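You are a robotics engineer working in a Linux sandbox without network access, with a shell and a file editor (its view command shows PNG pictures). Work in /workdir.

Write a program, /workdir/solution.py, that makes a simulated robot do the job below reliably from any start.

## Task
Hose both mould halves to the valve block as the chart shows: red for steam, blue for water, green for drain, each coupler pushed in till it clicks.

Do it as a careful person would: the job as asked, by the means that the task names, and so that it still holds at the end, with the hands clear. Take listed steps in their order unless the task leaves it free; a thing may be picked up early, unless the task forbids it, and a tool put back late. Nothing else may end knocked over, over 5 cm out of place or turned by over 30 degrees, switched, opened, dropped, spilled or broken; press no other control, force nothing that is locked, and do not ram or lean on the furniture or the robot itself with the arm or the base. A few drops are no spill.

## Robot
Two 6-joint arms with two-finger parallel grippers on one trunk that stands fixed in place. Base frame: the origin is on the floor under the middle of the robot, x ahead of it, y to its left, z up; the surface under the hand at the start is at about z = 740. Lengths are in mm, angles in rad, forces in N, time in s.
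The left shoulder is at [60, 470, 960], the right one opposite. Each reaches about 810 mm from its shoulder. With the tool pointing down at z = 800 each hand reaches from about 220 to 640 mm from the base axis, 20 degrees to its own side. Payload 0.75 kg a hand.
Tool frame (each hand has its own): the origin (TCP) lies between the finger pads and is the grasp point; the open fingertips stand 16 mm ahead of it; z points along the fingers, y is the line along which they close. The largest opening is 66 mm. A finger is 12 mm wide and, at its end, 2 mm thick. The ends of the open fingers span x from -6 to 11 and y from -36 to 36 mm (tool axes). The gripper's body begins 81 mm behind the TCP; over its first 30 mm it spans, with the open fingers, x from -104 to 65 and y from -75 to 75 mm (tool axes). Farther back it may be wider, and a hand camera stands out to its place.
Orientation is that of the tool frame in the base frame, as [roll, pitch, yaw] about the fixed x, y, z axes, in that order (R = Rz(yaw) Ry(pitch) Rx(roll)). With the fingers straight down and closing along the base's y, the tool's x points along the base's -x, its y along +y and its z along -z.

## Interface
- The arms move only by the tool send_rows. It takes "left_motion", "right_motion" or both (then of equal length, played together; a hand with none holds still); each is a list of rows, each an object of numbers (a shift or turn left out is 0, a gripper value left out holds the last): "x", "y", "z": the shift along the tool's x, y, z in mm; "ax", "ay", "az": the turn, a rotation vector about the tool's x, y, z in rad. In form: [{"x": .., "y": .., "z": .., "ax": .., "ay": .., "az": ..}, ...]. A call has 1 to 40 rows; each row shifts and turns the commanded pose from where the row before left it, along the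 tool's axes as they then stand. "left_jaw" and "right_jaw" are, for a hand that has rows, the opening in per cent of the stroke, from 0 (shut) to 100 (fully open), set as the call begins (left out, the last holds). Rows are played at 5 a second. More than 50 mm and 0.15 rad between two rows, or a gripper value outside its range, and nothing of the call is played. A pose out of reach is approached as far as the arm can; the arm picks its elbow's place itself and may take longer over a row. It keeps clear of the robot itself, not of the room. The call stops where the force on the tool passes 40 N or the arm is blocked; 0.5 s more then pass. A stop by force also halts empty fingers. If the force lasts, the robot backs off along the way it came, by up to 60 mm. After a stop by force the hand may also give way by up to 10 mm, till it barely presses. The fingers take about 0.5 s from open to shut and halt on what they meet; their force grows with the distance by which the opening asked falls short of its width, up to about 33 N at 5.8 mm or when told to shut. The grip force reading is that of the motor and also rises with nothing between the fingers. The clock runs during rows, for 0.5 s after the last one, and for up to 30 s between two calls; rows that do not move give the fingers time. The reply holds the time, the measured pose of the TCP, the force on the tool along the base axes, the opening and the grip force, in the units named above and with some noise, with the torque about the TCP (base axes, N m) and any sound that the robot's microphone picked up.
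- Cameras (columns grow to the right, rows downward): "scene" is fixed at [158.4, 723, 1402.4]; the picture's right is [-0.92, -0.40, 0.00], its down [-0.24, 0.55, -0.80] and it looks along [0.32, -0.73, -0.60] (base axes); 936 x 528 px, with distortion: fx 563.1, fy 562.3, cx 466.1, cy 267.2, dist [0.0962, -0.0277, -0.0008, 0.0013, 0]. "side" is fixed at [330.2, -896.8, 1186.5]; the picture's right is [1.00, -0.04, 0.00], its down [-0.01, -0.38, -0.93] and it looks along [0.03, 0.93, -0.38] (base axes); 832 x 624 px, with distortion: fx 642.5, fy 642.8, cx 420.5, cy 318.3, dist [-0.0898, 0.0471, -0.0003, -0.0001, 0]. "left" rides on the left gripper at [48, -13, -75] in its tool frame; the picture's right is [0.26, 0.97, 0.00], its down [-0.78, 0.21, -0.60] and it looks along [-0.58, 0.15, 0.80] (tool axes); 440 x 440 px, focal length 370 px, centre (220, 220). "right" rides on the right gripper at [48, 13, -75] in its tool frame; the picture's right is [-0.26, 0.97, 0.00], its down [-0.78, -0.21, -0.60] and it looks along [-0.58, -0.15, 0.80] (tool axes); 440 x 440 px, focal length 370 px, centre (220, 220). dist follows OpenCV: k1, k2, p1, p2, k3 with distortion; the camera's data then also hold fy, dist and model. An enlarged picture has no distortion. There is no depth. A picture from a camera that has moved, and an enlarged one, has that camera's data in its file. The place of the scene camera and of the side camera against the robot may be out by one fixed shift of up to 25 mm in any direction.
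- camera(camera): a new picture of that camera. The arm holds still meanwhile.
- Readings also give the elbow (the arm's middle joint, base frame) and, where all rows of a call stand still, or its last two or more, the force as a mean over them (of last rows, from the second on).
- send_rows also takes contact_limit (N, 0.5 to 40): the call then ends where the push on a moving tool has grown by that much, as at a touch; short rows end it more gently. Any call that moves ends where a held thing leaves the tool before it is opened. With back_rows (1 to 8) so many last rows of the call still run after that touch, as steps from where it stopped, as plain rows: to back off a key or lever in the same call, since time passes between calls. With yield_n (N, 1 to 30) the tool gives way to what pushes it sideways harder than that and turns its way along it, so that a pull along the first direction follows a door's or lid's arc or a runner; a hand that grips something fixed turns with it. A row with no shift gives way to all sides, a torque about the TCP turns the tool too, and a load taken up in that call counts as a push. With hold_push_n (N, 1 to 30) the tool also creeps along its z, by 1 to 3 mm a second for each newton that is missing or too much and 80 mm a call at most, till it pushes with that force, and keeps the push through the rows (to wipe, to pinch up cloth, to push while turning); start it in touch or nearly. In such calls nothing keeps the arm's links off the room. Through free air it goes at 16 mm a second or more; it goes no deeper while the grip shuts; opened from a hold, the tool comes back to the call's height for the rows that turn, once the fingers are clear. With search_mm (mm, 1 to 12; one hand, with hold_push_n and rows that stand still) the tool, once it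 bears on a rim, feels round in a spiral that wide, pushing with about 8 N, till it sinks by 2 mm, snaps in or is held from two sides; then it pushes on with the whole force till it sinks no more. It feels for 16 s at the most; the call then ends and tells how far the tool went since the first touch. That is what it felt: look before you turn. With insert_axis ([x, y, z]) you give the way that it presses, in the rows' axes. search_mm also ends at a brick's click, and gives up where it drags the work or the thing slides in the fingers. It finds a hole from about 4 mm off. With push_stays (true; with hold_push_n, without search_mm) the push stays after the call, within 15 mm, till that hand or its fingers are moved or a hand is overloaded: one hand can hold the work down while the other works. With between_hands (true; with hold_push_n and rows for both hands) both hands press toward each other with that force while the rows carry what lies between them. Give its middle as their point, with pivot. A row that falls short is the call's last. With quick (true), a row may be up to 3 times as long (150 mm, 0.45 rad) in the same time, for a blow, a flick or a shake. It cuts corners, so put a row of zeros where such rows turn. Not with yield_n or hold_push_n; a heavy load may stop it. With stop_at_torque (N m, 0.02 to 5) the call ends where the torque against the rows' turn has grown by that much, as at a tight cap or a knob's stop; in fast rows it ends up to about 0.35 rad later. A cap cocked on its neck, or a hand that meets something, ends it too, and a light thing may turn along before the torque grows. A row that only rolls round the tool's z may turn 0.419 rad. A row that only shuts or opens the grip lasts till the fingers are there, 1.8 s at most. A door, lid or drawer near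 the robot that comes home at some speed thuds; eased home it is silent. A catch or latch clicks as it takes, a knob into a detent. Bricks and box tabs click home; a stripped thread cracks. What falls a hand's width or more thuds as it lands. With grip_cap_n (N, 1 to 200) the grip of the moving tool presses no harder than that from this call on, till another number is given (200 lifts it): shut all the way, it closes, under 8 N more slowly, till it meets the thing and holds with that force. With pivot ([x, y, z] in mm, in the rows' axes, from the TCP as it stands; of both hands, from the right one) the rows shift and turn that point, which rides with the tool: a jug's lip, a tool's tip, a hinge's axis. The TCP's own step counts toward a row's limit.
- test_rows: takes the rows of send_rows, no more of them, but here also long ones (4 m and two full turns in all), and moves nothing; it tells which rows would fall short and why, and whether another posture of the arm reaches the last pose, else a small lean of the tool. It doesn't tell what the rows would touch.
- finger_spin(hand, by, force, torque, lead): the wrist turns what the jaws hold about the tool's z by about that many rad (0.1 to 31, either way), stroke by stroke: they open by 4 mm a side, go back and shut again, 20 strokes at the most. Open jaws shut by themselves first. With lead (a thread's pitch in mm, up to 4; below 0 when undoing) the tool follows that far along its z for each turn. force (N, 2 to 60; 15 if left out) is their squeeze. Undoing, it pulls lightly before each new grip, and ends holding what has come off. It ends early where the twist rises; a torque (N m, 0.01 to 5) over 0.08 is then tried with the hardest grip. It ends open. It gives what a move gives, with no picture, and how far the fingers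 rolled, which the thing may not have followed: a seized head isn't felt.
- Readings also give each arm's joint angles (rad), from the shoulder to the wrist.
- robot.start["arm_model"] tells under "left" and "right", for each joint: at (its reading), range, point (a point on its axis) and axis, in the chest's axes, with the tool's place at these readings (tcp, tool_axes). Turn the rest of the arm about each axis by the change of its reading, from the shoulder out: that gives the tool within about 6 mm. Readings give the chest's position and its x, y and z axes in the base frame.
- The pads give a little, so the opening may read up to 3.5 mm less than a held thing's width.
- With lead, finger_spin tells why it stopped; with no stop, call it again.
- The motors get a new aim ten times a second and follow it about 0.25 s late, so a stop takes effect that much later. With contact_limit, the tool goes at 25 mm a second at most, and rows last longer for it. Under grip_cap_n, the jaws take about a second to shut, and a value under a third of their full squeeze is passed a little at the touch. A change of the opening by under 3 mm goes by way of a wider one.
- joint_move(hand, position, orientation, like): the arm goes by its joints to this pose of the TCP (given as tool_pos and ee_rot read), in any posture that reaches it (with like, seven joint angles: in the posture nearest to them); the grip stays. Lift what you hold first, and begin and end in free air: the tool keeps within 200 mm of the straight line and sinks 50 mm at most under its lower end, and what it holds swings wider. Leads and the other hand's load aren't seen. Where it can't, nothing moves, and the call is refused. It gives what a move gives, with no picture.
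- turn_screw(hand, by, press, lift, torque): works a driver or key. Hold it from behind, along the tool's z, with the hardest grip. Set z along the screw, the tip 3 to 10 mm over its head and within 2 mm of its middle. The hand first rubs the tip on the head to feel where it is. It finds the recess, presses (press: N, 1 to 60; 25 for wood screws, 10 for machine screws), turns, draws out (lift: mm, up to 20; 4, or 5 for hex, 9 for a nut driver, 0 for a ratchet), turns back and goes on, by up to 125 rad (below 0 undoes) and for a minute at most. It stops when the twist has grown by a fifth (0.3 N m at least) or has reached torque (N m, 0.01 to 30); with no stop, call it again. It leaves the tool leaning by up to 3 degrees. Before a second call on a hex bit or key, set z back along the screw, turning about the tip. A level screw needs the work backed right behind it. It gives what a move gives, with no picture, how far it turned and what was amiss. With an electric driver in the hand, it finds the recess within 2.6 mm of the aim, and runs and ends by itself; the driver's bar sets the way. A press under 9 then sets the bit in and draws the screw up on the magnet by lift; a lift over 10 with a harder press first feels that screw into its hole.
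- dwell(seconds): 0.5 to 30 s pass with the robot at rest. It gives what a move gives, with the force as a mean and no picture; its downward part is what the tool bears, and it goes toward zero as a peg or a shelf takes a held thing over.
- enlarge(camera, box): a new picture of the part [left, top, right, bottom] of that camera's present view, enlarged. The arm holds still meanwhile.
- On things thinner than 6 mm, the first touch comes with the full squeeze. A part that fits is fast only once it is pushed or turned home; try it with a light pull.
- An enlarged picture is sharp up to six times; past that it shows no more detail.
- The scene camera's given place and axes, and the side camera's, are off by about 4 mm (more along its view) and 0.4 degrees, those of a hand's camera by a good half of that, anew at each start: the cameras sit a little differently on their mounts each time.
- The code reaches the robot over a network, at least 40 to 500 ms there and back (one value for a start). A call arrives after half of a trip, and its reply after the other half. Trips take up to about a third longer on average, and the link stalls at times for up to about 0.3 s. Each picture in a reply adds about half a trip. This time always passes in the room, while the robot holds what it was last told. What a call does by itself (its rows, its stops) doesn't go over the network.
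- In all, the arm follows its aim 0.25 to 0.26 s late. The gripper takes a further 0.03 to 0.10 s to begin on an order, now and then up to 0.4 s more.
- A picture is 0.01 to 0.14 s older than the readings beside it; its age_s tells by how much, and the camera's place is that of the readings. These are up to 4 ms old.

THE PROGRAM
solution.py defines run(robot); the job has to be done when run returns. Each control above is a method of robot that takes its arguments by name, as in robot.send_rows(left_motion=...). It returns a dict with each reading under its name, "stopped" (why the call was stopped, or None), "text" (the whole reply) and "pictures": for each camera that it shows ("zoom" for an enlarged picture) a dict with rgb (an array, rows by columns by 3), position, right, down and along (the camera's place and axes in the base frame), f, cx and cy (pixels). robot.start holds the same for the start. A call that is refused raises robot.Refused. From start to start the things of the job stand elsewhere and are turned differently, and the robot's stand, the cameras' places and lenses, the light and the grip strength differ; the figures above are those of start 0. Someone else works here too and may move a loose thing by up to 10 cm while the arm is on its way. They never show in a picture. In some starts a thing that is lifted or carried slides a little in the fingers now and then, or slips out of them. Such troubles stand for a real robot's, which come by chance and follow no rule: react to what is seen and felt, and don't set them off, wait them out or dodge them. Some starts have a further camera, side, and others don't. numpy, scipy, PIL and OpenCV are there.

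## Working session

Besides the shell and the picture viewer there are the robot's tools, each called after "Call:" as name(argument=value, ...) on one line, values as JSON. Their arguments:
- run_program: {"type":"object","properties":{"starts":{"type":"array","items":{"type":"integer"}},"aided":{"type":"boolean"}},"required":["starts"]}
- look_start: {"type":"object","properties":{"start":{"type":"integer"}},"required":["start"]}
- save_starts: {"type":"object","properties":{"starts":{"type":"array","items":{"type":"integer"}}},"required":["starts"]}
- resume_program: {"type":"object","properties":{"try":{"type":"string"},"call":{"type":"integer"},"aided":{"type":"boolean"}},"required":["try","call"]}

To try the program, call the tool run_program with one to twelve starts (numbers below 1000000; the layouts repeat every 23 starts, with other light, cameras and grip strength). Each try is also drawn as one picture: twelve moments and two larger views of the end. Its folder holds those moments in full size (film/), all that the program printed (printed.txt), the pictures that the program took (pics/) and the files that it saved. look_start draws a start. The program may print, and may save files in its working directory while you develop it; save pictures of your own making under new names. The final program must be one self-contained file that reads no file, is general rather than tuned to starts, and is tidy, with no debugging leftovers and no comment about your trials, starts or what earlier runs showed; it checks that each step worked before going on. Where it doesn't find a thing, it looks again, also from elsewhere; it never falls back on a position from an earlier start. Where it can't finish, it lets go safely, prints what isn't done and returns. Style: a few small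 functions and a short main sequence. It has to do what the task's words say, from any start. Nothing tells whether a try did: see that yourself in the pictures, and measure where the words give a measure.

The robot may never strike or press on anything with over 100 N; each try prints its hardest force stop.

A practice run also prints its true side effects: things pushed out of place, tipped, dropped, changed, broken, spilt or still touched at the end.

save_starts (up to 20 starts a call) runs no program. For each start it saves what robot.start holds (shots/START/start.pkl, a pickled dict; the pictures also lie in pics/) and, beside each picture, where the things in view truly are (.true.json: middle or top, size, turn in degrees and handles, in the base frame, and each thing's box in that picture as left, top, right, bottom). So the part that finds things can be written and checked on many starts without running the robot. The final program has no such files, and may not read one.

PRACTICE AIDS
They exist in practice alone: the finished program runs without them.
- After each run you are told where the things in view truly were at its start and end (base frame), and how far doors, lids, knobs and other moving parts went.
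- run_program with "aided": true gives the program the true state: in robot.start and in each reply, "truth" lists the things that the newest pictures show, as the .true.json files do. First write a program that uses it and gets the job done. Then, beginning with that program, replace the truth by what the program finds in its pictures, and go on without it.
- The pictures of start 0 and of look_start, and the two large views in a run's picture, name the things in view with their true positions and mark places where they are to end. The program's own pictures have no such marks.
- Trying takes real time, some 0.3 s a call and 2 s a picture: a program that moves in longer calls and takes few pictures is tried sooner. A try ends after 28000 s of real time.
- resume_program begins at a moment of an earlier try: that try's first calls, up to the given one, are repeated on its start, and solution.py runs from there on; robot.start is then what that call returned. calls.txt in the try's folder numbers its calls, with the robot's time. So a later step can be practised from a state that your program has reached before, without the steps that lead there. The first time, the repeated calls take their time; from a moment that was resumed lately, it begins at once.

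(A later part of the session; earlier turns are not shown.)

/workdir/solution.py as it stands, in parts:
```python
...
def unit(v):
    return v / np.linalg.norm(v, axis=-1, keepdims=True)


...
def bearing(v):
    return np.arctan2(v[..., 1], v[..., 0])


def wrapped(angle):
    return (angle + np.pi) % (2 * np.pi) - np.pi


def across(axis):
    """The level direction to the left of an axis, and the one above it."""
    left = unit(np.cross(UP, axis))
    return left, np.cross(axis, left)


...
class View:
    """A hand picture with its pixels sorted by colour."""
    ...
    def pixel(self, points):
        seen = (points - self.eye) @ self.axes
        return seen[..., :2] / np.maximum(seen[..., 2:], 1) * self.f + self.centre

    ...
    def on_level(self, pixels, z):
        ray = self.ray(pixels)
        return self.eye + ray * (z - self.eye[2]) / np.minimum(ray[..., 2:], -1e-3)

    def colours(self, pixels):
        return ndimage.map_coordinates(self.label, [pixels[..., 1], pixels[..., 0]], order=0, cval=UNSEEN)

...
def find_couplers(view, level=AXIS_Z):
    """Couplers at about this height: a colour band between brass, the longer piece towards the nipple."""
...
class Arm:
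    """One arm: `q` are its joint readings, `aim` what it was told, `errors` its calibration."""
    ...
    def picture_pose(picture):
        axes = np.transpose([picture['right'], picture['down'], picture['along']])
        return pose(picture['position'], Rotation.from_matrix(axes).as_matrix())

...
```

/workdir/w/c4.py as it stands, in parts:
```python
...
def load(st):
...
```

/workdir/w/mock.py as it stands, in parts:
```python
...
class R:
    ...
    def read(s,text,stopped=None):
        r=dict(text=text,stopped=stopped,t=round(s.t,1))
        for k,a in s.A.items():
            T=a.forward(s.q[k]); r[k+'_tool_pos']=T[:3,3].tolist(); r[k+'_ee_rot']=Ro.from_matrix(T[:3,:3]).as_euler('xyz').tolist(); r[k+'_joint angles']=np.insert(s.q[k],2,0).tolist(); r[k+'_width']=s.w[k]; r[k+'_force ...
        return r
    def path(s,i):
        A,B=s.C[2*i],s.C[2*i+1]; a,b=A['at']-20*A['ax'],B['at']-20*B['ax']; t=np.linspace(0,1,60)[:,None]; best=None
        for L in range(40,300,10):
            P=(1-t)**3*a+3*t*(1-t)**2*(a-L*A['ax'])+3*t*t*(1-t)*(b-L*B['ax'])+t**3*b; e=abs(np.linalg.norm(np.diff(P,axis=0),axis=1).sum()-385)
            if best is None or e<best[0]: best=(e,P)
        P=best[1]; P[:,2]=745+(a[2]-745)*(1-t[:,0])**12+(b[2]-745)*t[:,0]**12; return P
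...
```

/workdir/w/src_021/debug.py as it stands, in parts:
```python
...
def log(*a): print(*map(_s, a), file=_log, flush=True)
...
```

View /workdir/w/s1.jpg

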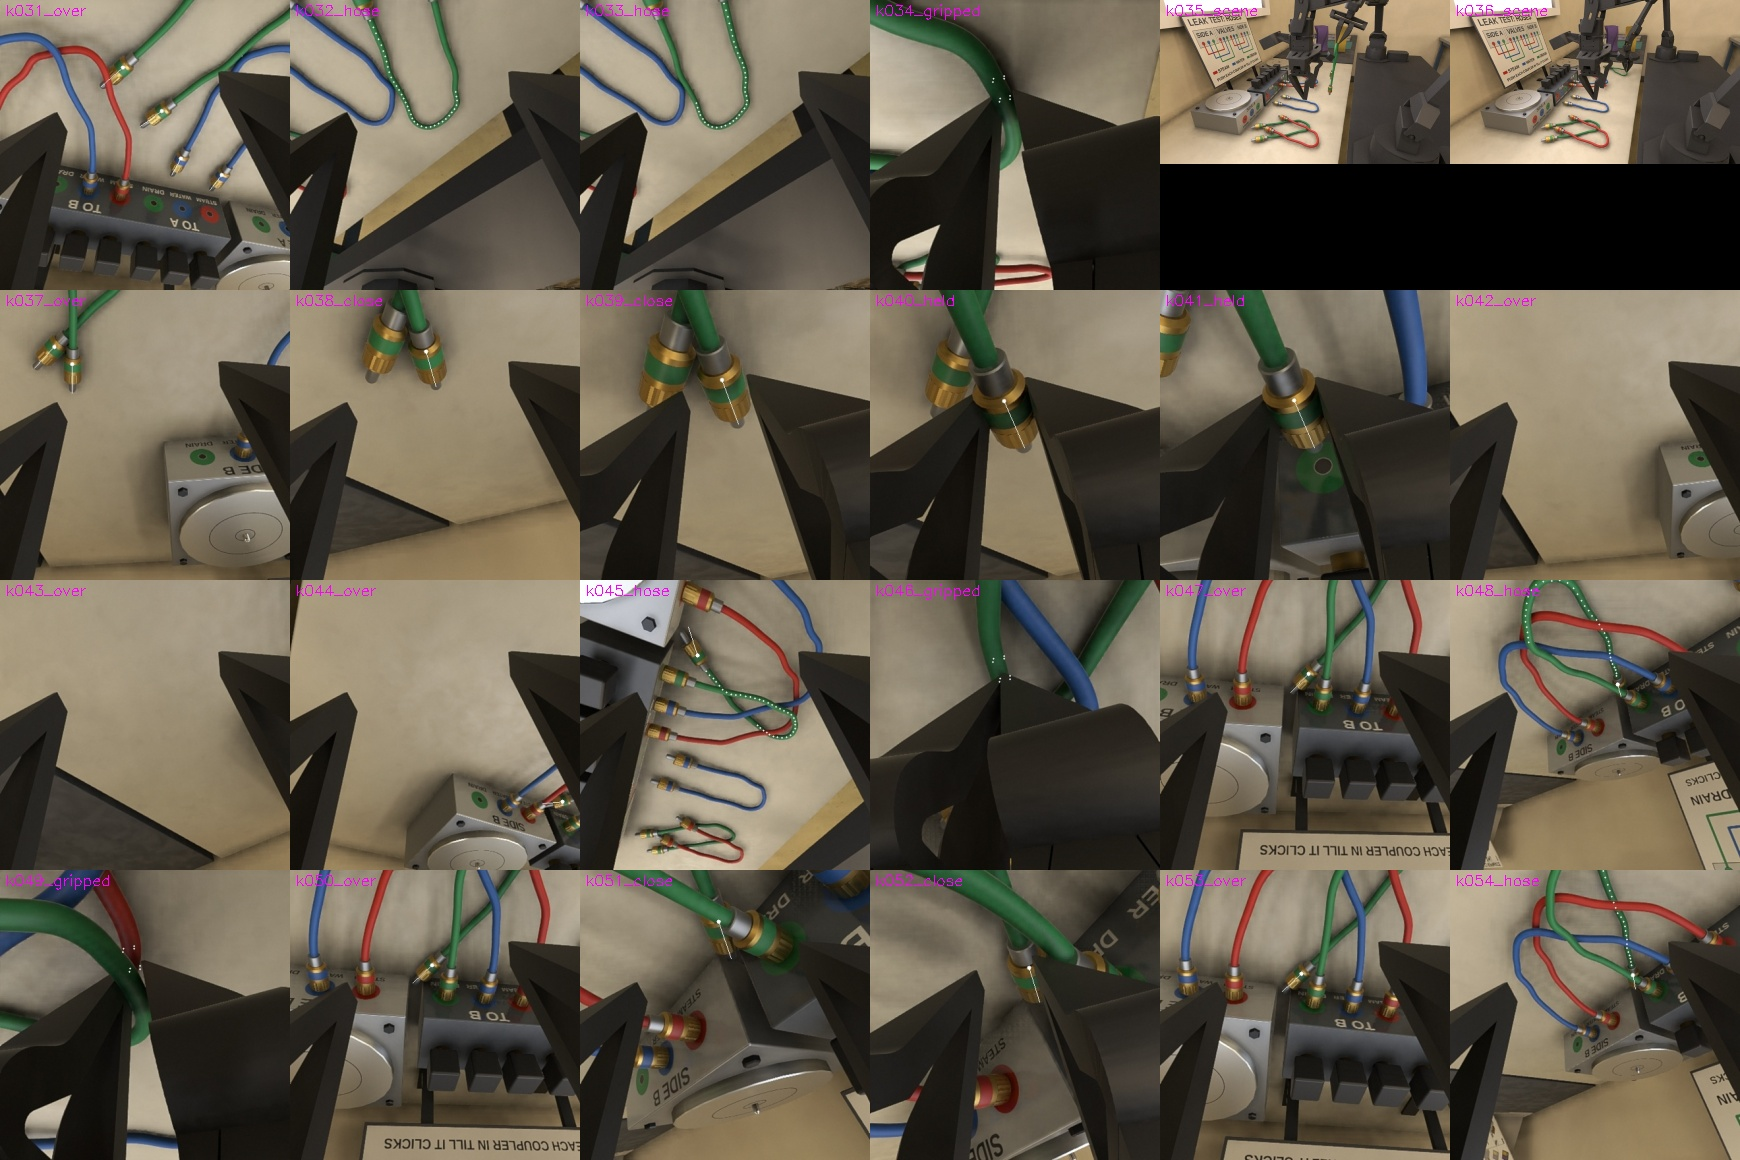

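View /workdir/w/s2.jpg

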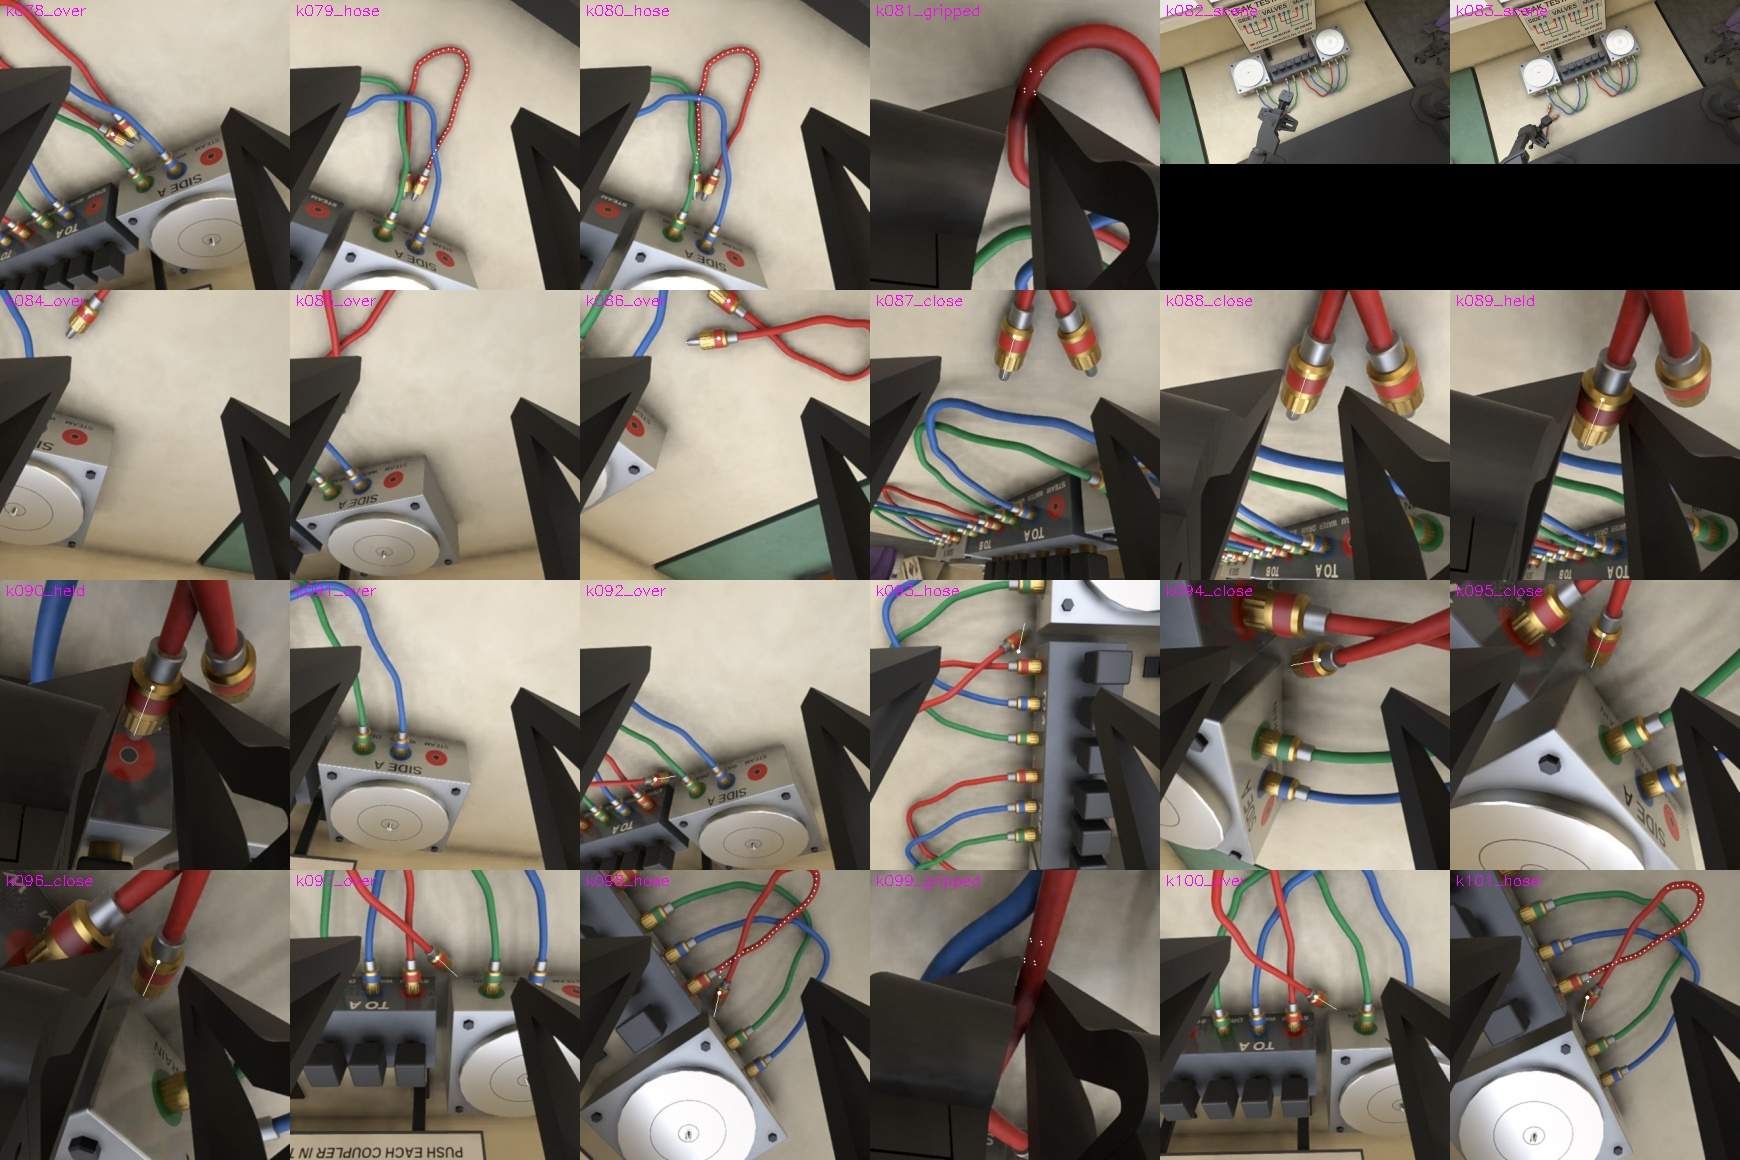

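View /workdir/w/s3.jpg

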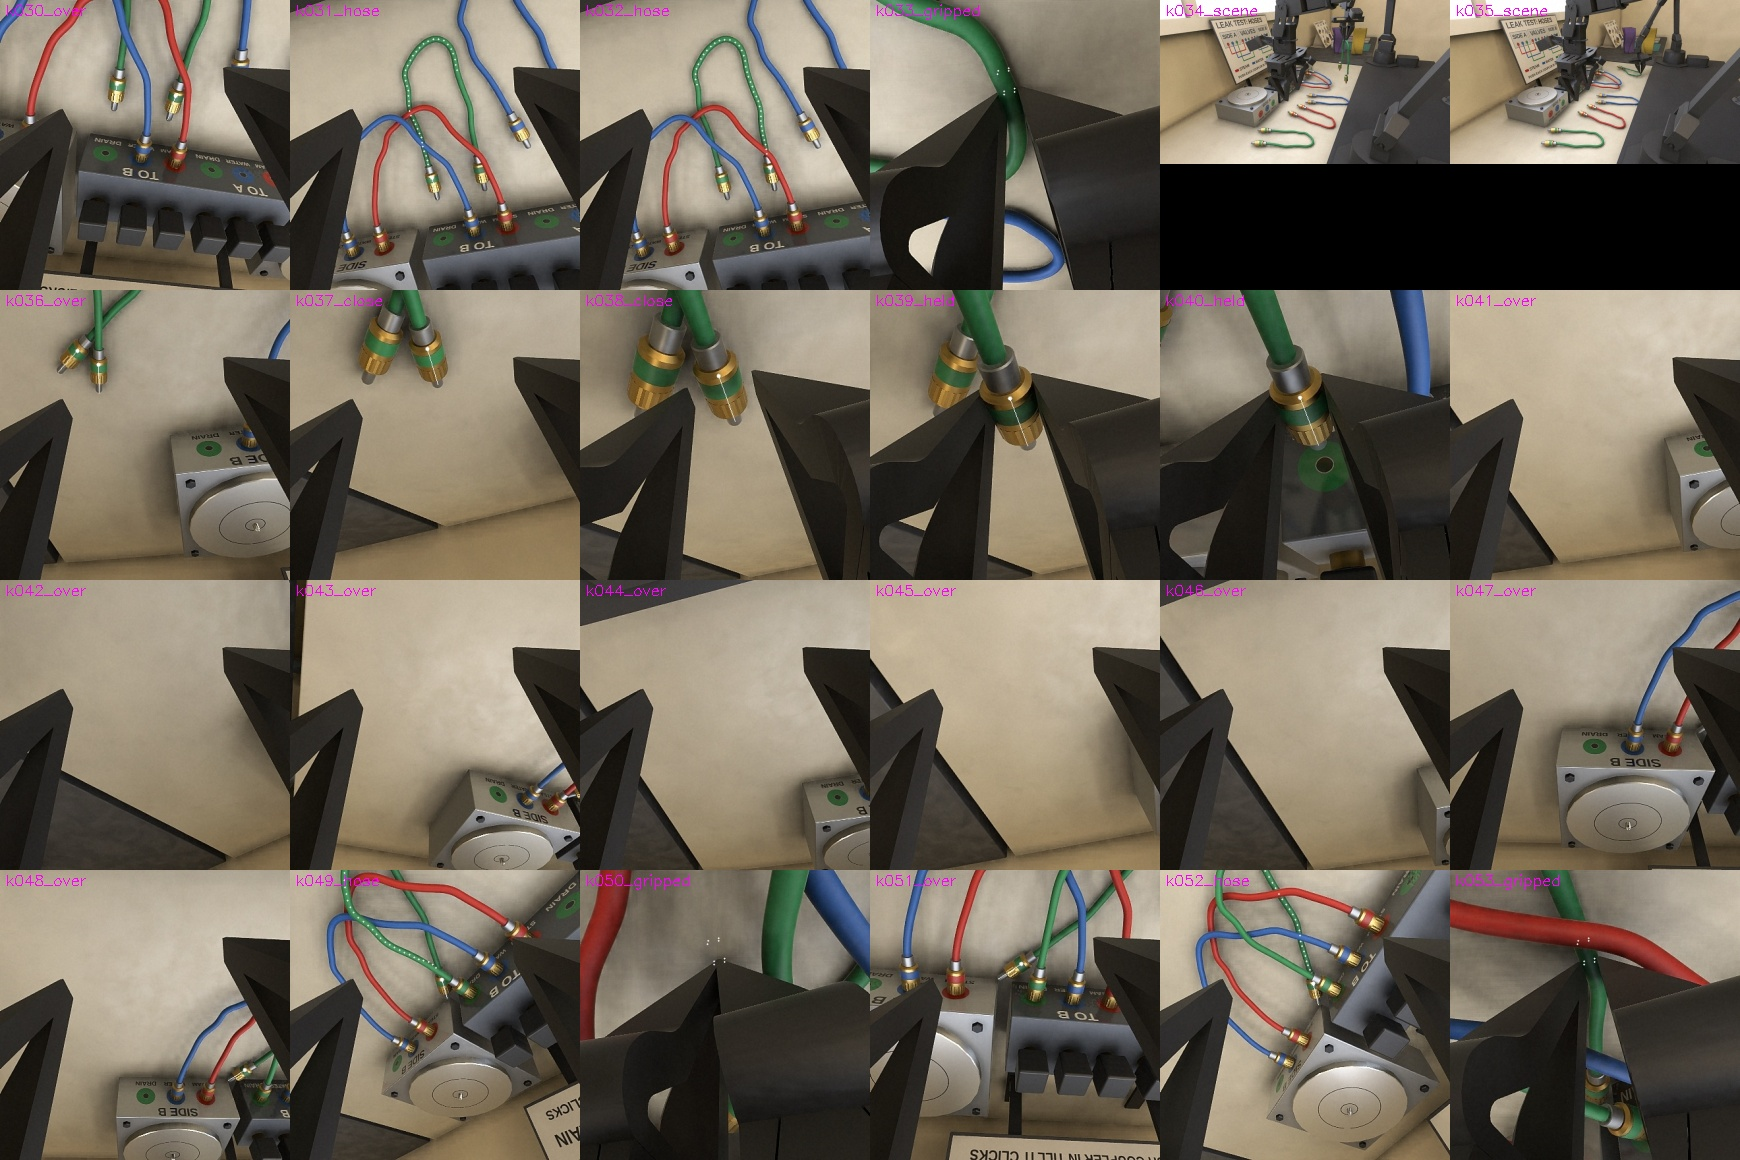

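```bash
cd /workdir; cat > w/lays.py <<'EOF'
# sheet of the pictures before/after each loose lay_out
import sys,re,glob,cv2,numpy as np
out=sys.argv[1]; tiles=[]
for d in sys.argv[2:]:
    L=open(d+'/log.txt').read().split('\n')
    pics=[(i,int(l.split()[1]),l.split()[2]) for i,l in enumerate(L) if l.startswith('PIC')]
    for k,(i,n,t) in enumerate(pics):
        if t=='gripped' and k+3<len(pics) and pics[k+1][2]=='scene' and pics[k+2][2]=='scene' and pics[k-2][2]=='hose':
            g=[l for l in L[:i] if l.startswith('HOSE GRIP')][-1].split()
            j=k+3
            while j+1<len(pics) and pics[j+1][2]=='over': j+=1
            a=cv2.resize(cv2.imread('%s/k%03d_%s.jpg'%(d,pics[k-1][1],pics[k-1][2])),(150,150)); b=cv2.resize(cv2.imread('%s/k%03d_%s.jpg'%(d,pics[j][1],pics[j][2])),(150,150))
            im=np.hstack([a,b]); cv2.putText(im,'%s k%d L%s'%(d.split('start')[1],n,g[-1][:-3]),(2,145),0,.42,(255,255,255),1); im[:,-2:]=0; tiles.append(im)
while len(tiles)%6: tiles.append(0*tiles[0])
cv2.imwrite(out,np.vstack([np.hstack(tiles[i:i+6]) for i in range(0,len(tiles),6)]))
EOF
python3 w/lays.py w/s1.jpg runs/021_*; python3 w/lays.py w/s2.jpg runs/020_*; diff <(sed -n '/^def lay_out/,/^# ---/p' w/src_020/c_skills.py) <(sed -n '/^def lay_out/,/^# ---/p' src/c_skills.py)
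```

```text
4,7c4,9
<     hang = max(grip.length, HOSE_LENGTH - grip.length) if hose.loose else grip.length
<     heading = np.sign(np.cross(start[:3, 0], hose.spot - start[:3, 3])[2]) * np.pi / 2 if hose.loose else 0
<     upright, facing = hand_axes(direction(bearing(-start[:3, 0]))), hand_axes(direction(row.layout[2] + heading))
<     foot, top, reach = start[:3, 3] - (0 if hose.loose else 25) * row.axes[0], hang + 90, TAIL + .9 * hang
---
>     near = min(grip.length, HOSE_LENGTH - grip.length)
>     hang = HOSE_LENGTH - near if hose.loose else near
>     yaw = bearing(-start[:3, 0])
>     askew = np.clip(wrapped(yaw - bearing(hose.spot - start[:3, 3])), -2.2, 2.2) if hose.loose else 0
>     upright, facing = hand_axes(direction(yaw)), hand_axes(direction(row.layout[2] + askew))
>     foot, top, reach = start[:3, 3] - (0 if hose.loose else 25) * row.axes[0], hang + 90, TAIL + .9 * near
17c19,20
<             swing(row, hose, grip, row.place(-85 - reach * np.cos(angle), left) + (22 + reach * np.sin(angle)) * UP, facing)
---
>             below = row.place(-85 - reach * np.cos(angle), left)
>             swing(row, hose, grip, below + (22 + reach * np.sin(angle)) * UP, facing)
```

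View /workdir/w/s1.jpg

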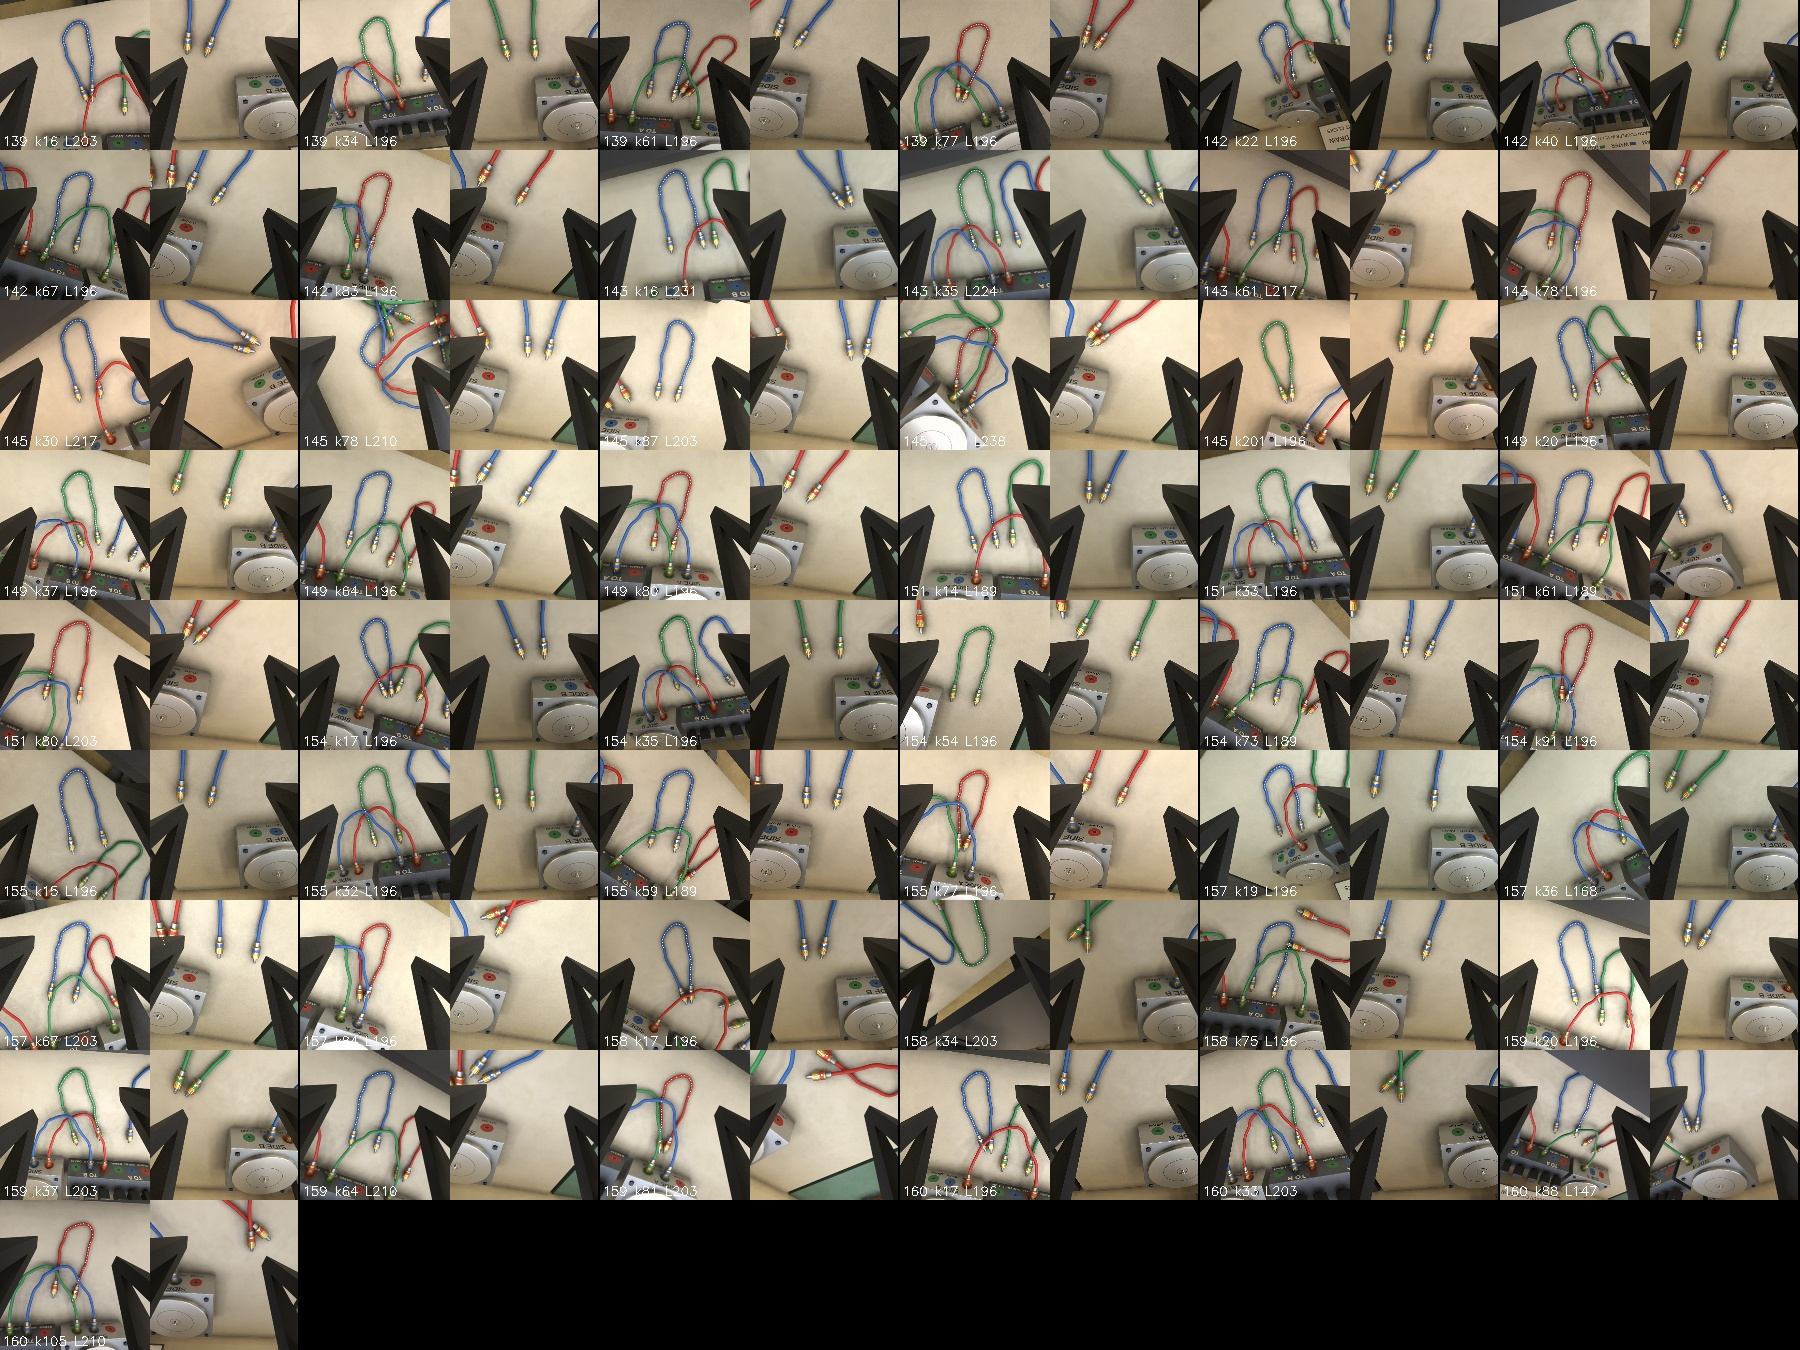

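View /workdir/w/s2.jpg

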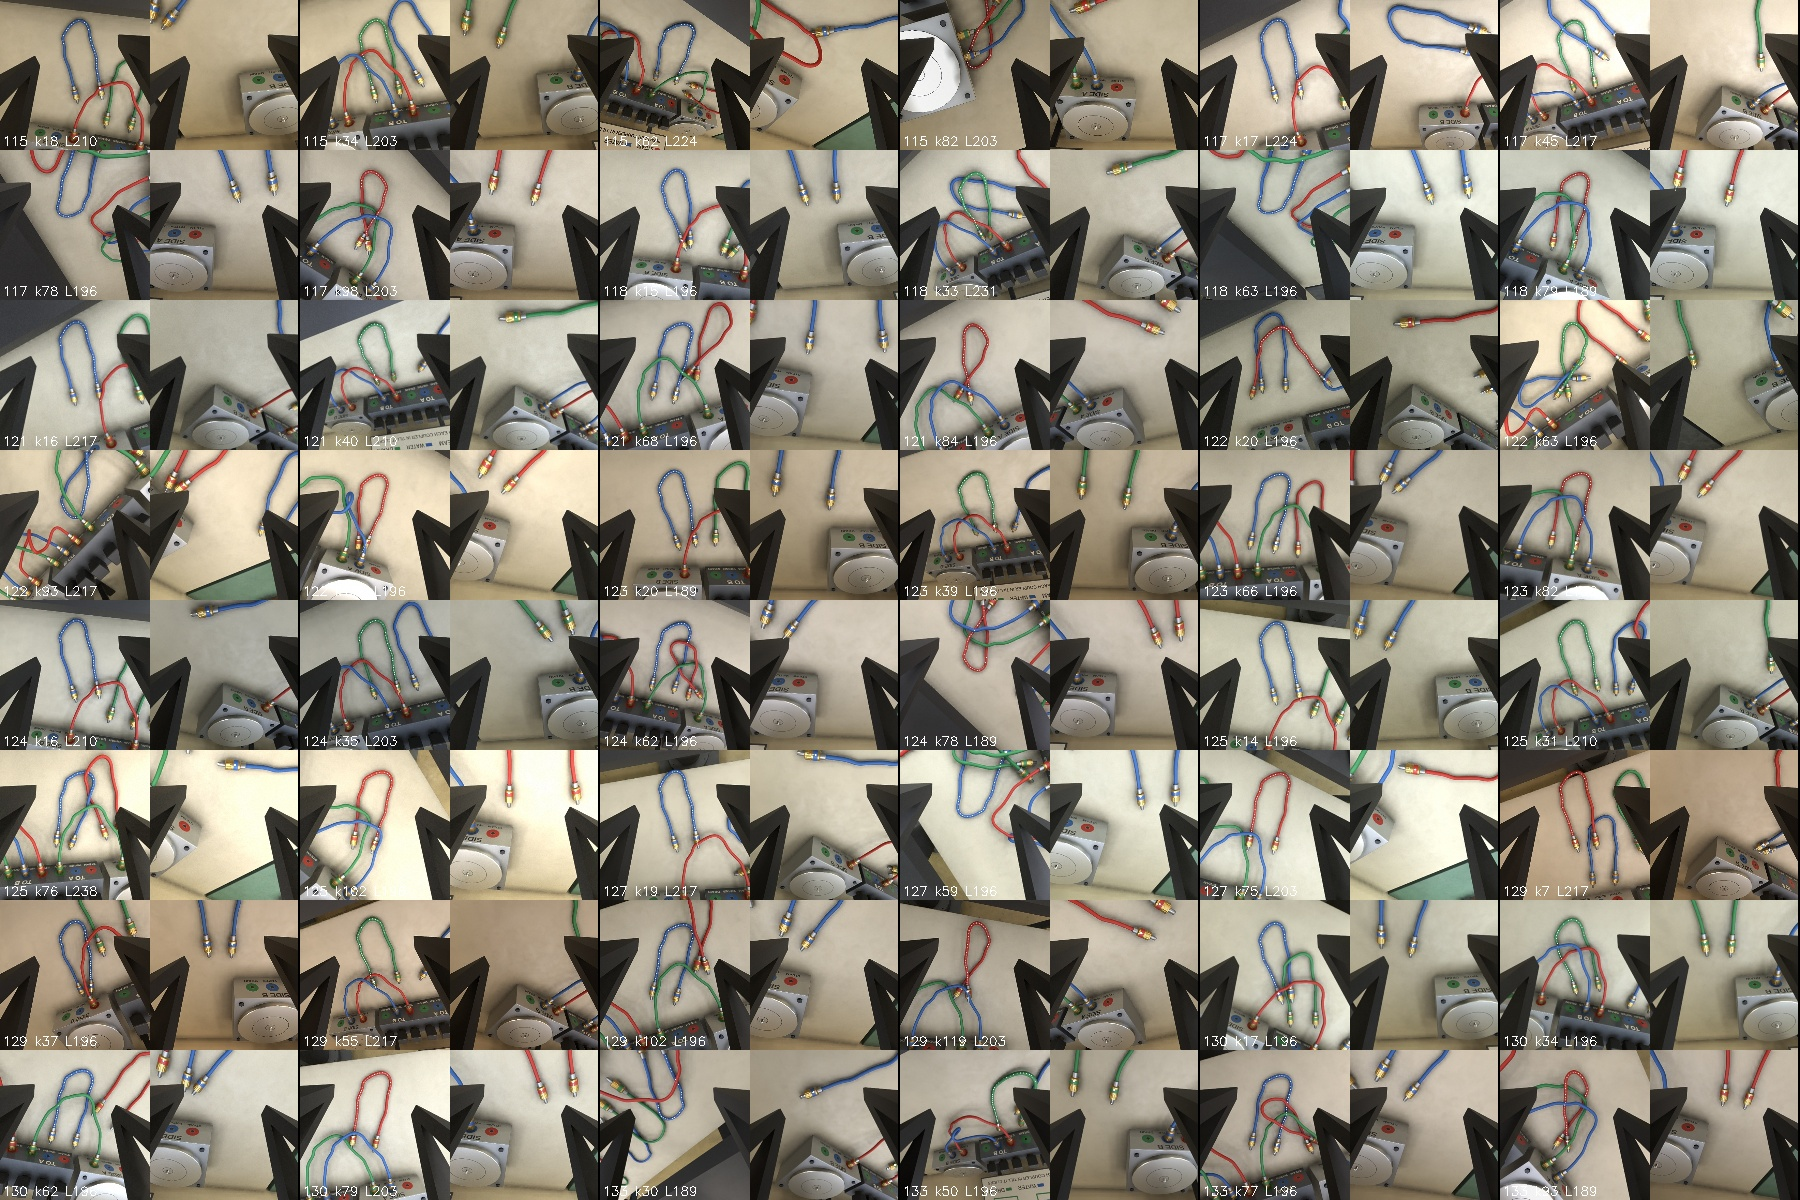

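```bash
cd /workdir; ls w | tr '\n' ' '; ls runs/021_start157/pics | head -50 | tr '\n' ' '; cat runs/021_start157/pics/$(ls runs/021_start157/pics | grep json | sed -n 30p); head -12 runs/021_start157/log.txt | cut -c1-250; cat w/mock.py | head -60; nproc
```

```text
a.jpg a.png b.jpg base.py c1.py c2.py c3.py c4.py c5.py det.py e1.py e2.py e3.py e4.py e5.py e6.py e7.py e8.py ev.py kin.py kin0.py lay.png lay.py lays.py m0.jpg m0.py m12.jpg m18.jpg m6.jpg mock mock.py mont.py obs0.pkl obs1.pkl obs18.pkl obs23.pkl obs7.pkl push.py s.jpg s1.jpg s2.jpg s3.jpg sheet.py src_014 src_015 src_019 src_020 src_021 t1.py t2.py t5.py t6.py vis.py 000_left.json 000_left.png 000_right.json 000_right.png 000_scene.json 000_scene.png 000_side.json 000_side.png 002_left.json 002_left.png 003_right.json 003_right.png 006_left.json 006_left.png 007_right.json 007_right.png 009_left.json 009_left.png 010_right.json 010_right.png 013_left.json 013_left.png 014_right.json 014_right.png 016_left.json 016_left.png 017_right.json 017_right.png 020_left.json 020_left.png 021_right.json 021_right.png 025_right.json 025_right.png 027_right.json 027_right.png 033_right.json 033_right.png 039_right.json 039_right.png 047_left.json 047_left.png 049_left.json 049_left.png 052_left.json 052_left.png 059_left.json 059_left.png 065_left.json 065_left.png {"position": [389.6, -16.3, 848.4], "right": [0.999, 0.017, 0.0407], "down": [-0.0203, -0.6418, 0.7666], "along": [0.0392, -0.7666, -0.6408], "f": 370.3, "cx": 220.0, "cy": 220.0, "age_s": 0.024}first seen 12
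survey [0, 1, 2, 3, 4, 5, 6, 7, 8, 9, 10, 11] [572.12 128.25  -0.     0.07  -0.08  -0.     0.18   0.12   0.  ] [ 0.36  0.04  0.05 -0.43 -1.76 -3.69  0.54  1.01 -1.7 ] [ 0.21  0.19 -0.1  -0.94 -0.66 -1.62 -0.81  0.43 -0.16]
hose (6, 9) [ 392.74 -241.15  749.5 ]
hose (7, 10) [485.92 -80.51 749.5 ]
hose (8, 11) [494.79  48.49 749.5 ]
hose (2, 5) [461.73 518.96 749.5 ]
hose (1, 4) [423.84 224.58 749.5 ]
hose (0, 3) [490.54 398.86 749.5 ]
l t 24.10 at [300.5 440.5 998.6] lag [ 14 -12 -10 -13  11  16] F [-0.8  1.  -3.9] w 66.00
   off [ 0.5  0.5 -1.4] [-0.3  0.2 -0. ]
r t 26.90 at [ 317.3 -251.6  945.4] lag [  7  -3  -7 -11  13  10] F [5.9 6.  0. ] w 66.00
   off [-2.  -3.5 -2.4] [ 0.6  0.9 -0.2]
# crude stand-in for the robot, only to catch programming errors: python3 w/mock.py seed [chaos]
import sys, os, pickle, time, importlib.util, numpy as np, cv2
from scipy.spatial.transform import Rotation as Ro
os.chdir('/workdir/w/mock')
spec=importlib.util.spec_from_file_location('S','/workdir/solution.py'); S=importlib.util.module_from_spec(spec); spec.loader.exec_module(S)
seed=int(sys.argv[1]); chaos=float(sys.argv[2]) if len(sys.argv)>2 else 0; rng=np.random.default_rng(seed)
COL={1:(200,40,40),2:(40,90,200),3:(40,140,70),4:(210,160,60),0:(150,150,150),9:(20,20,20)}
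class R:
    class Refused(Exception): pass
    def __init__(s):
        s.start=pickle.load(open('/workdir/shots/0/start.pkl','rb'))
        s.A={k:S.Arm(s,k) for k in('left','right')}; s.q={k:a.q.copy() for k,a in s.A.items()}; s.aim=dict(s.q); s.w={k:66. for k in s.A}; s.held={k:None for k in s.A}
        s.lay=np.r_[rng.choice([519,570]),rng.uniform(-20,140),0,np.zeros(6)]; s.P,s.X=S.port_places(s.lay); s.t=0; s.C=[]; s.hose={}; s.F={}
        for c,y in((3,350),(1,210),(2,70),(3,-70),(2,-210),(1,-350)):
            yaw=rng.uniform(-.5,.5) if rng.random()>chaos else rng.uniform(-3,3); ax=S.direction(yaw); m=np.array([s.lay[0]-rng.uniform(70,120),s.lay[1]+y+rng.uniform(-20,20),749.5])
            for k in(1,-1): s.C.append(dict(c=c,at=m+k*36*S.across(ax)[0],ax=ax,port=None))
        s.start={**s.start,**s.read(''),'pictures':{k:s.camera(camera=k)['pictures'][k] for k in s.A}}
    def read(s,text,stopped=None):
        r=dict(text=text,stopped=stopped,t=round(s.t,1))
        for k,a in s.A.items():
            T=a.forward(s.q[k]); r[k+'_tool_pos']=T[:3,3].tolist(); r[k+'_ee_rot']=Ro.from_matrix(T[:3,:3]).as_euler('xyz').tolist(); r[k+'_joint angles']=np.insert(s.q[k],2,0).tolist(); r[k+'_width']=s.w[k]; r[k+'_force']=[s.F.get(k,0.),0,0]
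        return r
    def path(s,i):
        A,B=s.C[2*i],s.C[2*i+1]; a,b=A['at']-20*A['ax'],B['at']-20*B['ax']; t=np.linspace(0,1,60)[:,None]; best=None
        for L in range(40,300,10):
            P=(1-t)**3*a+3*t*(1-t)**2*(a-L*A['ax'])+3*t*t*(1-t)*(b-L*B['ax'])+t**3*b; e=abs(np.linalg.norm(np.diff(P,axis=0),axis=1).sum()-385)
            if best is None or e<best[0]: best=(e,P)
        P=best[1]; P[:,2]=745+(a[2]-745)*(1-t[:,0])**12+(b[2]-745)*t[:,0]**12; return P
    def camera(s,camera):
        if camera=='scene': return dict(pictures=dict(scene=dict(rgb=np.zeros((4,4,3),np.uint8))))
        T=s.A[camera].camera_pose(s.q[camera]); im=np.full((880,880,3),215,np.uint8); polys=[]
        an=np.linspace(0,2*np.pi,33)
        for p,c in zip(s.P,S.PORT_COLOUR):
            for r,cc,d in((15.5,c,0),(5,9,.1)): polys.append((1e4-d,p+r*np.c_[0*an,np.cos(an),np.sin(an)],cc))
        for i in range(6):
            P=s.path(i)
            for a,b in zip(P,P[1:]):
                w=5*S.unit(np.cross(b-a,a-T[:3,3])); e=.2*(b-a); polys.append((np.linalg.norm(a-T[:3,3])+5,np.array([a+w-e,b+w+e,b-w+e,a-w-e]),s.C[2*i]['c']))
        for C in s.C:
            l,u=S.across(C['ax']); ring=np.cos(an)[:,None]*l+np.sin(an)[:,None]*u
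            for a,b,r,cc in((-20,-8,6.5,0),(-8,-4.5,9.4,4),(-4.5,4.5,9.5,C['c']),(4.5,19,9.5,4),(19,35.5 if C['port'] is None else 20,3.5,0)):
                A_,B_=C['at']+a*C['ax']+r*ring,C['at']+b*C['ax']+r*ring; d=np.linalg.norm(C['at']-T[:3,3])+(a+b)/200*np.sign((C['at']-T[:3,3])@C['ax'])
                for i in range(32):
                    if (ring[i]+ring[i+1])@(T[:3,3]-A_[i])>0: polys.append((d,np.array([A_[i],A_[i+1],B_[i+1],B_[i]]),cc))
                if (T[:3,3]-A_[0])@C['ax']<0: polys.append((d,A_,cc))
        for _,P,cc in sorted(polys,key=lambda x:-x[0]):
            v=(P-T[:3,3])@T[:3,:3]
            if v[:,2].min()>20: cv2.fillConvexPoly(im,np.int32((v[:,:2]/v[:,2:]*740+439.5)*16),COL[cc],cv2.LINE_8,4)
        s.t+=.3
        return dict(pictures={camera:dict(rgb=cv2.resize(im,(440,440),interpolation=cv2.INTER_AREA),position=T[:3,3],right=T[:3,0],down=T[:3,1],along=T[:3,2],f=370,cx=220,cy=220)})
    def send_rows(s,**kw):
        text=''; stopped=None
        for k,a in s.A.items():
            rows=kw.get(k+'_motion')
            if not rows: continue
            assert len(rows)<=40; s.t+=.2*len(rows)+.6; T=a.forward(s.aim[k]); jaw=kw.get(k+'_jaw')
            if jaw is not None:
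                s.w[k]=jaw*.66; H=a.forward(s.q[k])
                if jaw>30:
                    s.held[k]=None; g=s.hose.pop(k,None)
2
```

```bash
cd /workdir; cat > w/off.py <<'EOF'
# offline helper: load solution as module, make Views from run pictures (calibration refitted from the survey pictures)
import sys,os,glob,json,pickle,importlib.util,numpy as np,cv2
from PIL import Image
cwd=os.getcwd(); os.chdir('/workdir/w/mock')
spec=importlib.util.spec_from_file_location('S','/workdir/solution.py'); S=importlib.util.module_from_spec(spec); spec.loader.exec_module(S); os.chdir(cwd)
def pic(f):
    p=json.load(open(f[:-4]+'.json')); p['rgb']=np.array(Image.open(f).convert('RGB')); p['file']=f; return p
class FakeArm:
    def __init__(s,white): s.white=white; s.q=None
    def camera_pose(s,q): return q
def white(d,side):
    near=pic('%s/pics/000_%s.png'%(d,side))['rgb'][:140].reshape(-1,3).astype(float)
    return np.median(near[near.sum(1)>=np.median(near.sum(1))],0)
def rawview(d,f):
    side='left' if 'left' in f.split('/')[-1] else 'right'; p=pic(f); a=FakeArm(white(d,side)); a.q=S.Arm.picture_pose(p); return S.View(a,p)
def files(d): return sorted(glob.glob(d+'/pics/*.png'),key=lambda f:int(os.path.basename(f).split('_')[0]))
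EOF
cat > w/cross.py <<'EOF'
from off import *
for d in sys.argv[1:]:
    F=[f for f in files(d) if not os.path.basename(f).startswith('000')]
    G=[l.split() for l in open(d+'/log.txt') if l.startswith('HOSE GRIP') or (l.startswith('PIC') and 'scene' in l)]
    lens=[]
    for i,g in enumerate(G):
        if g[0]=='HOSE' and i+2<len(G) and G[i+1][0]=='PIC' and G[i+2][0]=='PIC': lens.append((g[-1],G[i+1][1]))
    n=0
    for i,f in enumerate(F):
        if 'scene' in f and 'scene' in F[i+1] and 'scene' not in F[i-1]:
            L,k=lens[n]; n+=1
            vh,vg=rawview(d,F[i-2]),rawview(d,F[i-1])
            # hand x from camera
            sgn=1 if 'left' in F[i-1] else -1
            hx=vg.axes@np.array([.26*sgn,-.78,-.58]); tcp=vg.eye+vg.axes@np.array([[.26*sgn,.97,0],[-.78,.21*sgn,-.6],[-.58,.15*sgn,.8]])@np.array([-48,13*sgn,75])
            out=''
            for f2 in F[i+2:i+6]:
                v=rawview(d,f2); P=[p for p in S.find_couplers(v) if p.quality>.3 and p.at[2]<770]
                P=[(p.colour,*v.on_level(v.pixel(np.array([p.at,p.at+35*p.axis])),749.5)) for p in P]
                c=vg.colours(vg.pixel(tcp+np.array([[0,0,-9.]])+14*hx))[0]
                P=[p for p in P if p[0]==c]
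                if len(P)==2:
                    ax=S.unit(S.unit(P[0][2]-P[0][1])+S.unit(P[1][2]-P[1][1])); lf=S.across(ax)[0]; P.sort(key=lambda p:-p[1]@lf)
                    out='gap %.0f stagger %.0f diverge %.2f dir %.2f'%((P[0][1]-P[1][1])@lf,(P[0][1]-P[1][1])@ax,S.wrapped(S.bearing(P[0][2]-P[0][1])-S.bearing(P[1][2]-P[1][1])),S.bearing(ax)); break
            P=[p for p in S.find_couplers(vh) if p.colour==c and p.at[2]<775]
            ask=S.wrapped(S.bearing(-hx)-S.bearing(np.mean([vh.on_level(vh.pixel(p.at),749.5) for p in P],0)-tcp)) if P else np.nan
            print(d[-3:],'k'+k,'L'+L[:-3],F[i-1][-9:-4].strip('_'),'askew %.2f'%ask,len(P),out)
EOF
cd w; python3 cross.py ../runs/021_* 2>&1 | sort -k6 -g | tail -70
```

```text
145 k202 L196 right askew nan 0 
145 k31 L217 right askew nan 0 
154 k36 L196 right askew nan 0 gap 74 stagger 5 diverge -0.02 dir 0.11
154 k74 L189 left askew nan 0 
158 k35 L203 right askew nan 0 gap 24 stagger 7 diverge 0.72 dir -0.63
159 k21 L196 right askew -1.39 2 gap 36 stagger -6 diverge -0.27 dir -0.51
155 k60 L189 left askew -1.32 2 gap 71 stagger -10 diverge -0.04 dir 0.10
158 k76 L196 left askew -1.32 2 gap 104 stagger -7 diverge 0.17 dir -0.28
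139 k62 L196 left askew -1.30 2 gap 48 stagger -5 diverge -0.18 dir -0.51
160 k18 L196 right askew -1.28 2 gap 61 stagger -7 diverge -0.11 dir -0.61
142 k68 L196 left askew -1.26 2 gap 65 stagger -5 diverge -0.08 dir -0.34
142 k84 L196 left askew -1.23 2 gap 89 stagger -5 diverge 0.09 dir -0.37
158 k18 L196 right askew -1.23 3 gap 45 stagger -9 diverge -0.21 dir -0.21
143 k79 L196 left askew -1.18 2 gap 39 stagger -5 diverge -0.24 dir -0.52
149 k81 L196 left askew -1.16 2 gap 58 stagger -6 diverge -0.09 dir -0.34
155 k16 L196 right askew -1.16 2 gap 69 stagger -7 diverge -0.02 dir -0.33
154 k55 L196 left askew -1.15 2 gap 122 stagger -6 diverge 0.34 dir -0.11
154 k92 L196 left askew -1.13 2 gap 89 stagger -8 diverge 0.13 dir -0.24
139 k78 L196 left askew -1.10 3 gap 32 stagger -4 diverge -0.29 dir -0.47
159 k82 L203 left askew -1.10 1 gap 37 stagger 0 diverge 0.72 dir -0.90
159 k65 L210 left askew -1.09 2 gap 29 stagger -7 diverge -0.31 dir -0.69
157 k85 L196 left askew -1.06 1 gap 23 stagger 4 diverge 0.66 dir -0.55
151 k81 L203 left askew -1.05 2 gap 32 stagger -6 diverge -0.28 dir -0.37
151 k62 L189 left askew -1.00 3 gap 123 stagger -9 diverge 0.31 dir -0.08
149 k65 L196 left askew -0.99 3 gap 96 stagger -8 diverge 0.17 dir -0.35
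155 k78 L196 left askew -0.98 2 gap 83 stagger -11 diverge 0.05 dir -0.24
143 k62 L217 left askew -0.81 3 gap 29 stagger -5 diverge -0.33 dir -0.69
160 k89 L147 left askew -0.66 1 gap 28 stagger -5 diverge -0.31 dir -0.64
145 k146 L238 left askew -0.57 2 gap 24 stagger 3 diverge -0.23 dir -0.54
160 k136 L126 left askew -0.30 3 gap 183 stagger -16 diverge 1.57 dir 0.80
159 k103 L84 left askew -0.14 2 gap 28 stagger 2 diverge 0.62 dir 0.17
159 k132 L91 left askew 0.01 3 
145 k120 L70 left askew 0.14 1 
160 k157 L35 right askew 0.14 1 
145 k104 L84 left askew 0.21 1 
145 k112 L84 left askew 0.21 1 
143 k17 L231 right askew 0.40 2 gap 28 stagger 1 diverge -0.32 dir 0.46
143 k36 L224 right askew 0.58 2 gap 34 stagger 4 diverge -0.30 dir 0.57
160 k175 L133 left askew 0.86 2 gap 183 stagger -23 diverge 1.17 dir 0.60
160 k106 L210 left askew 0.95 2 gap 22 stagger -7 diverge 0.73 dir 0.62
145 k128 L112 left askew 1.00 1 
154 k18 L196 right askew 1.26 3 gap 56 stagger 12 diverge -0.20 dir 0.27
145 k88 L203 left askew 1.27 2 gap 40 stagger 1 diverge -0.25 dir 0.48
157 k68 L203 left askew 1.28 2 gap 85 stagger 9 diverge 0.05 dir 0.34
145 k196 L21 right askew 1.30 1 gap 27 stagger -1 diverge -0.35 dir 0.54
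139 k35 L196 right askew 1.35 1 gap 66 stagger 9 diverge -0.07 dir 0.06
155 k33 L196 right askew 1.48 2 gap 78 stagger 10 diverge 0.03 dir 0.01
142 k23 L196 right askew 1.59 2 gap 91 stagger 5 diverge 0.05 dir -0.11
157 k20 L196 right askew 1.61 2 gap 129 stagger 3 diverge 0.32 dir -0.23
151 k34 L196 right askew 1.62 1 gap 49 stagger -6 diverge -0.18 dir -0.60
158 k95 L189 left askew 1.62 1 gap 78 stagger 3 diverge 0.02 dir -0.22
151 k15 L189 right askew 1.63 2 gap 36 stagger -8 diverge -0.29 dir -0.41
149 k21 L196 right askew 1.73 1 gap 81 stagger 10 diverge 0.03 dir -0.05
145 k79 L210 left askew 1.92 1 gap 51 stagger 3 diverge -0.14 dir 0.30
142 k41 L196 right askew 1.93 2 gap 101 stagger -9 diverge 0.22 dir -0.30
149 k38 L196 right askew 1.93 2 gap 110 stagger -9 diverge 0.28 dir -0.35
139 k17 L203 right askew 2.04 2 gap 48 stagger -7 diverge -0.18 dir -0.40
160 k34 L203 right askew 2.05 2 gap 26 stagger 5 diverge 0.73 dir -0.61
159 k38 L203 right askew 2.20 1 gap 33 stagger -6 diverge -0.29 dir -0.68
157 k37 L168 right askew 2.27 1 gap 43 stagger -5 diverge -0.22 dir -0.71
```

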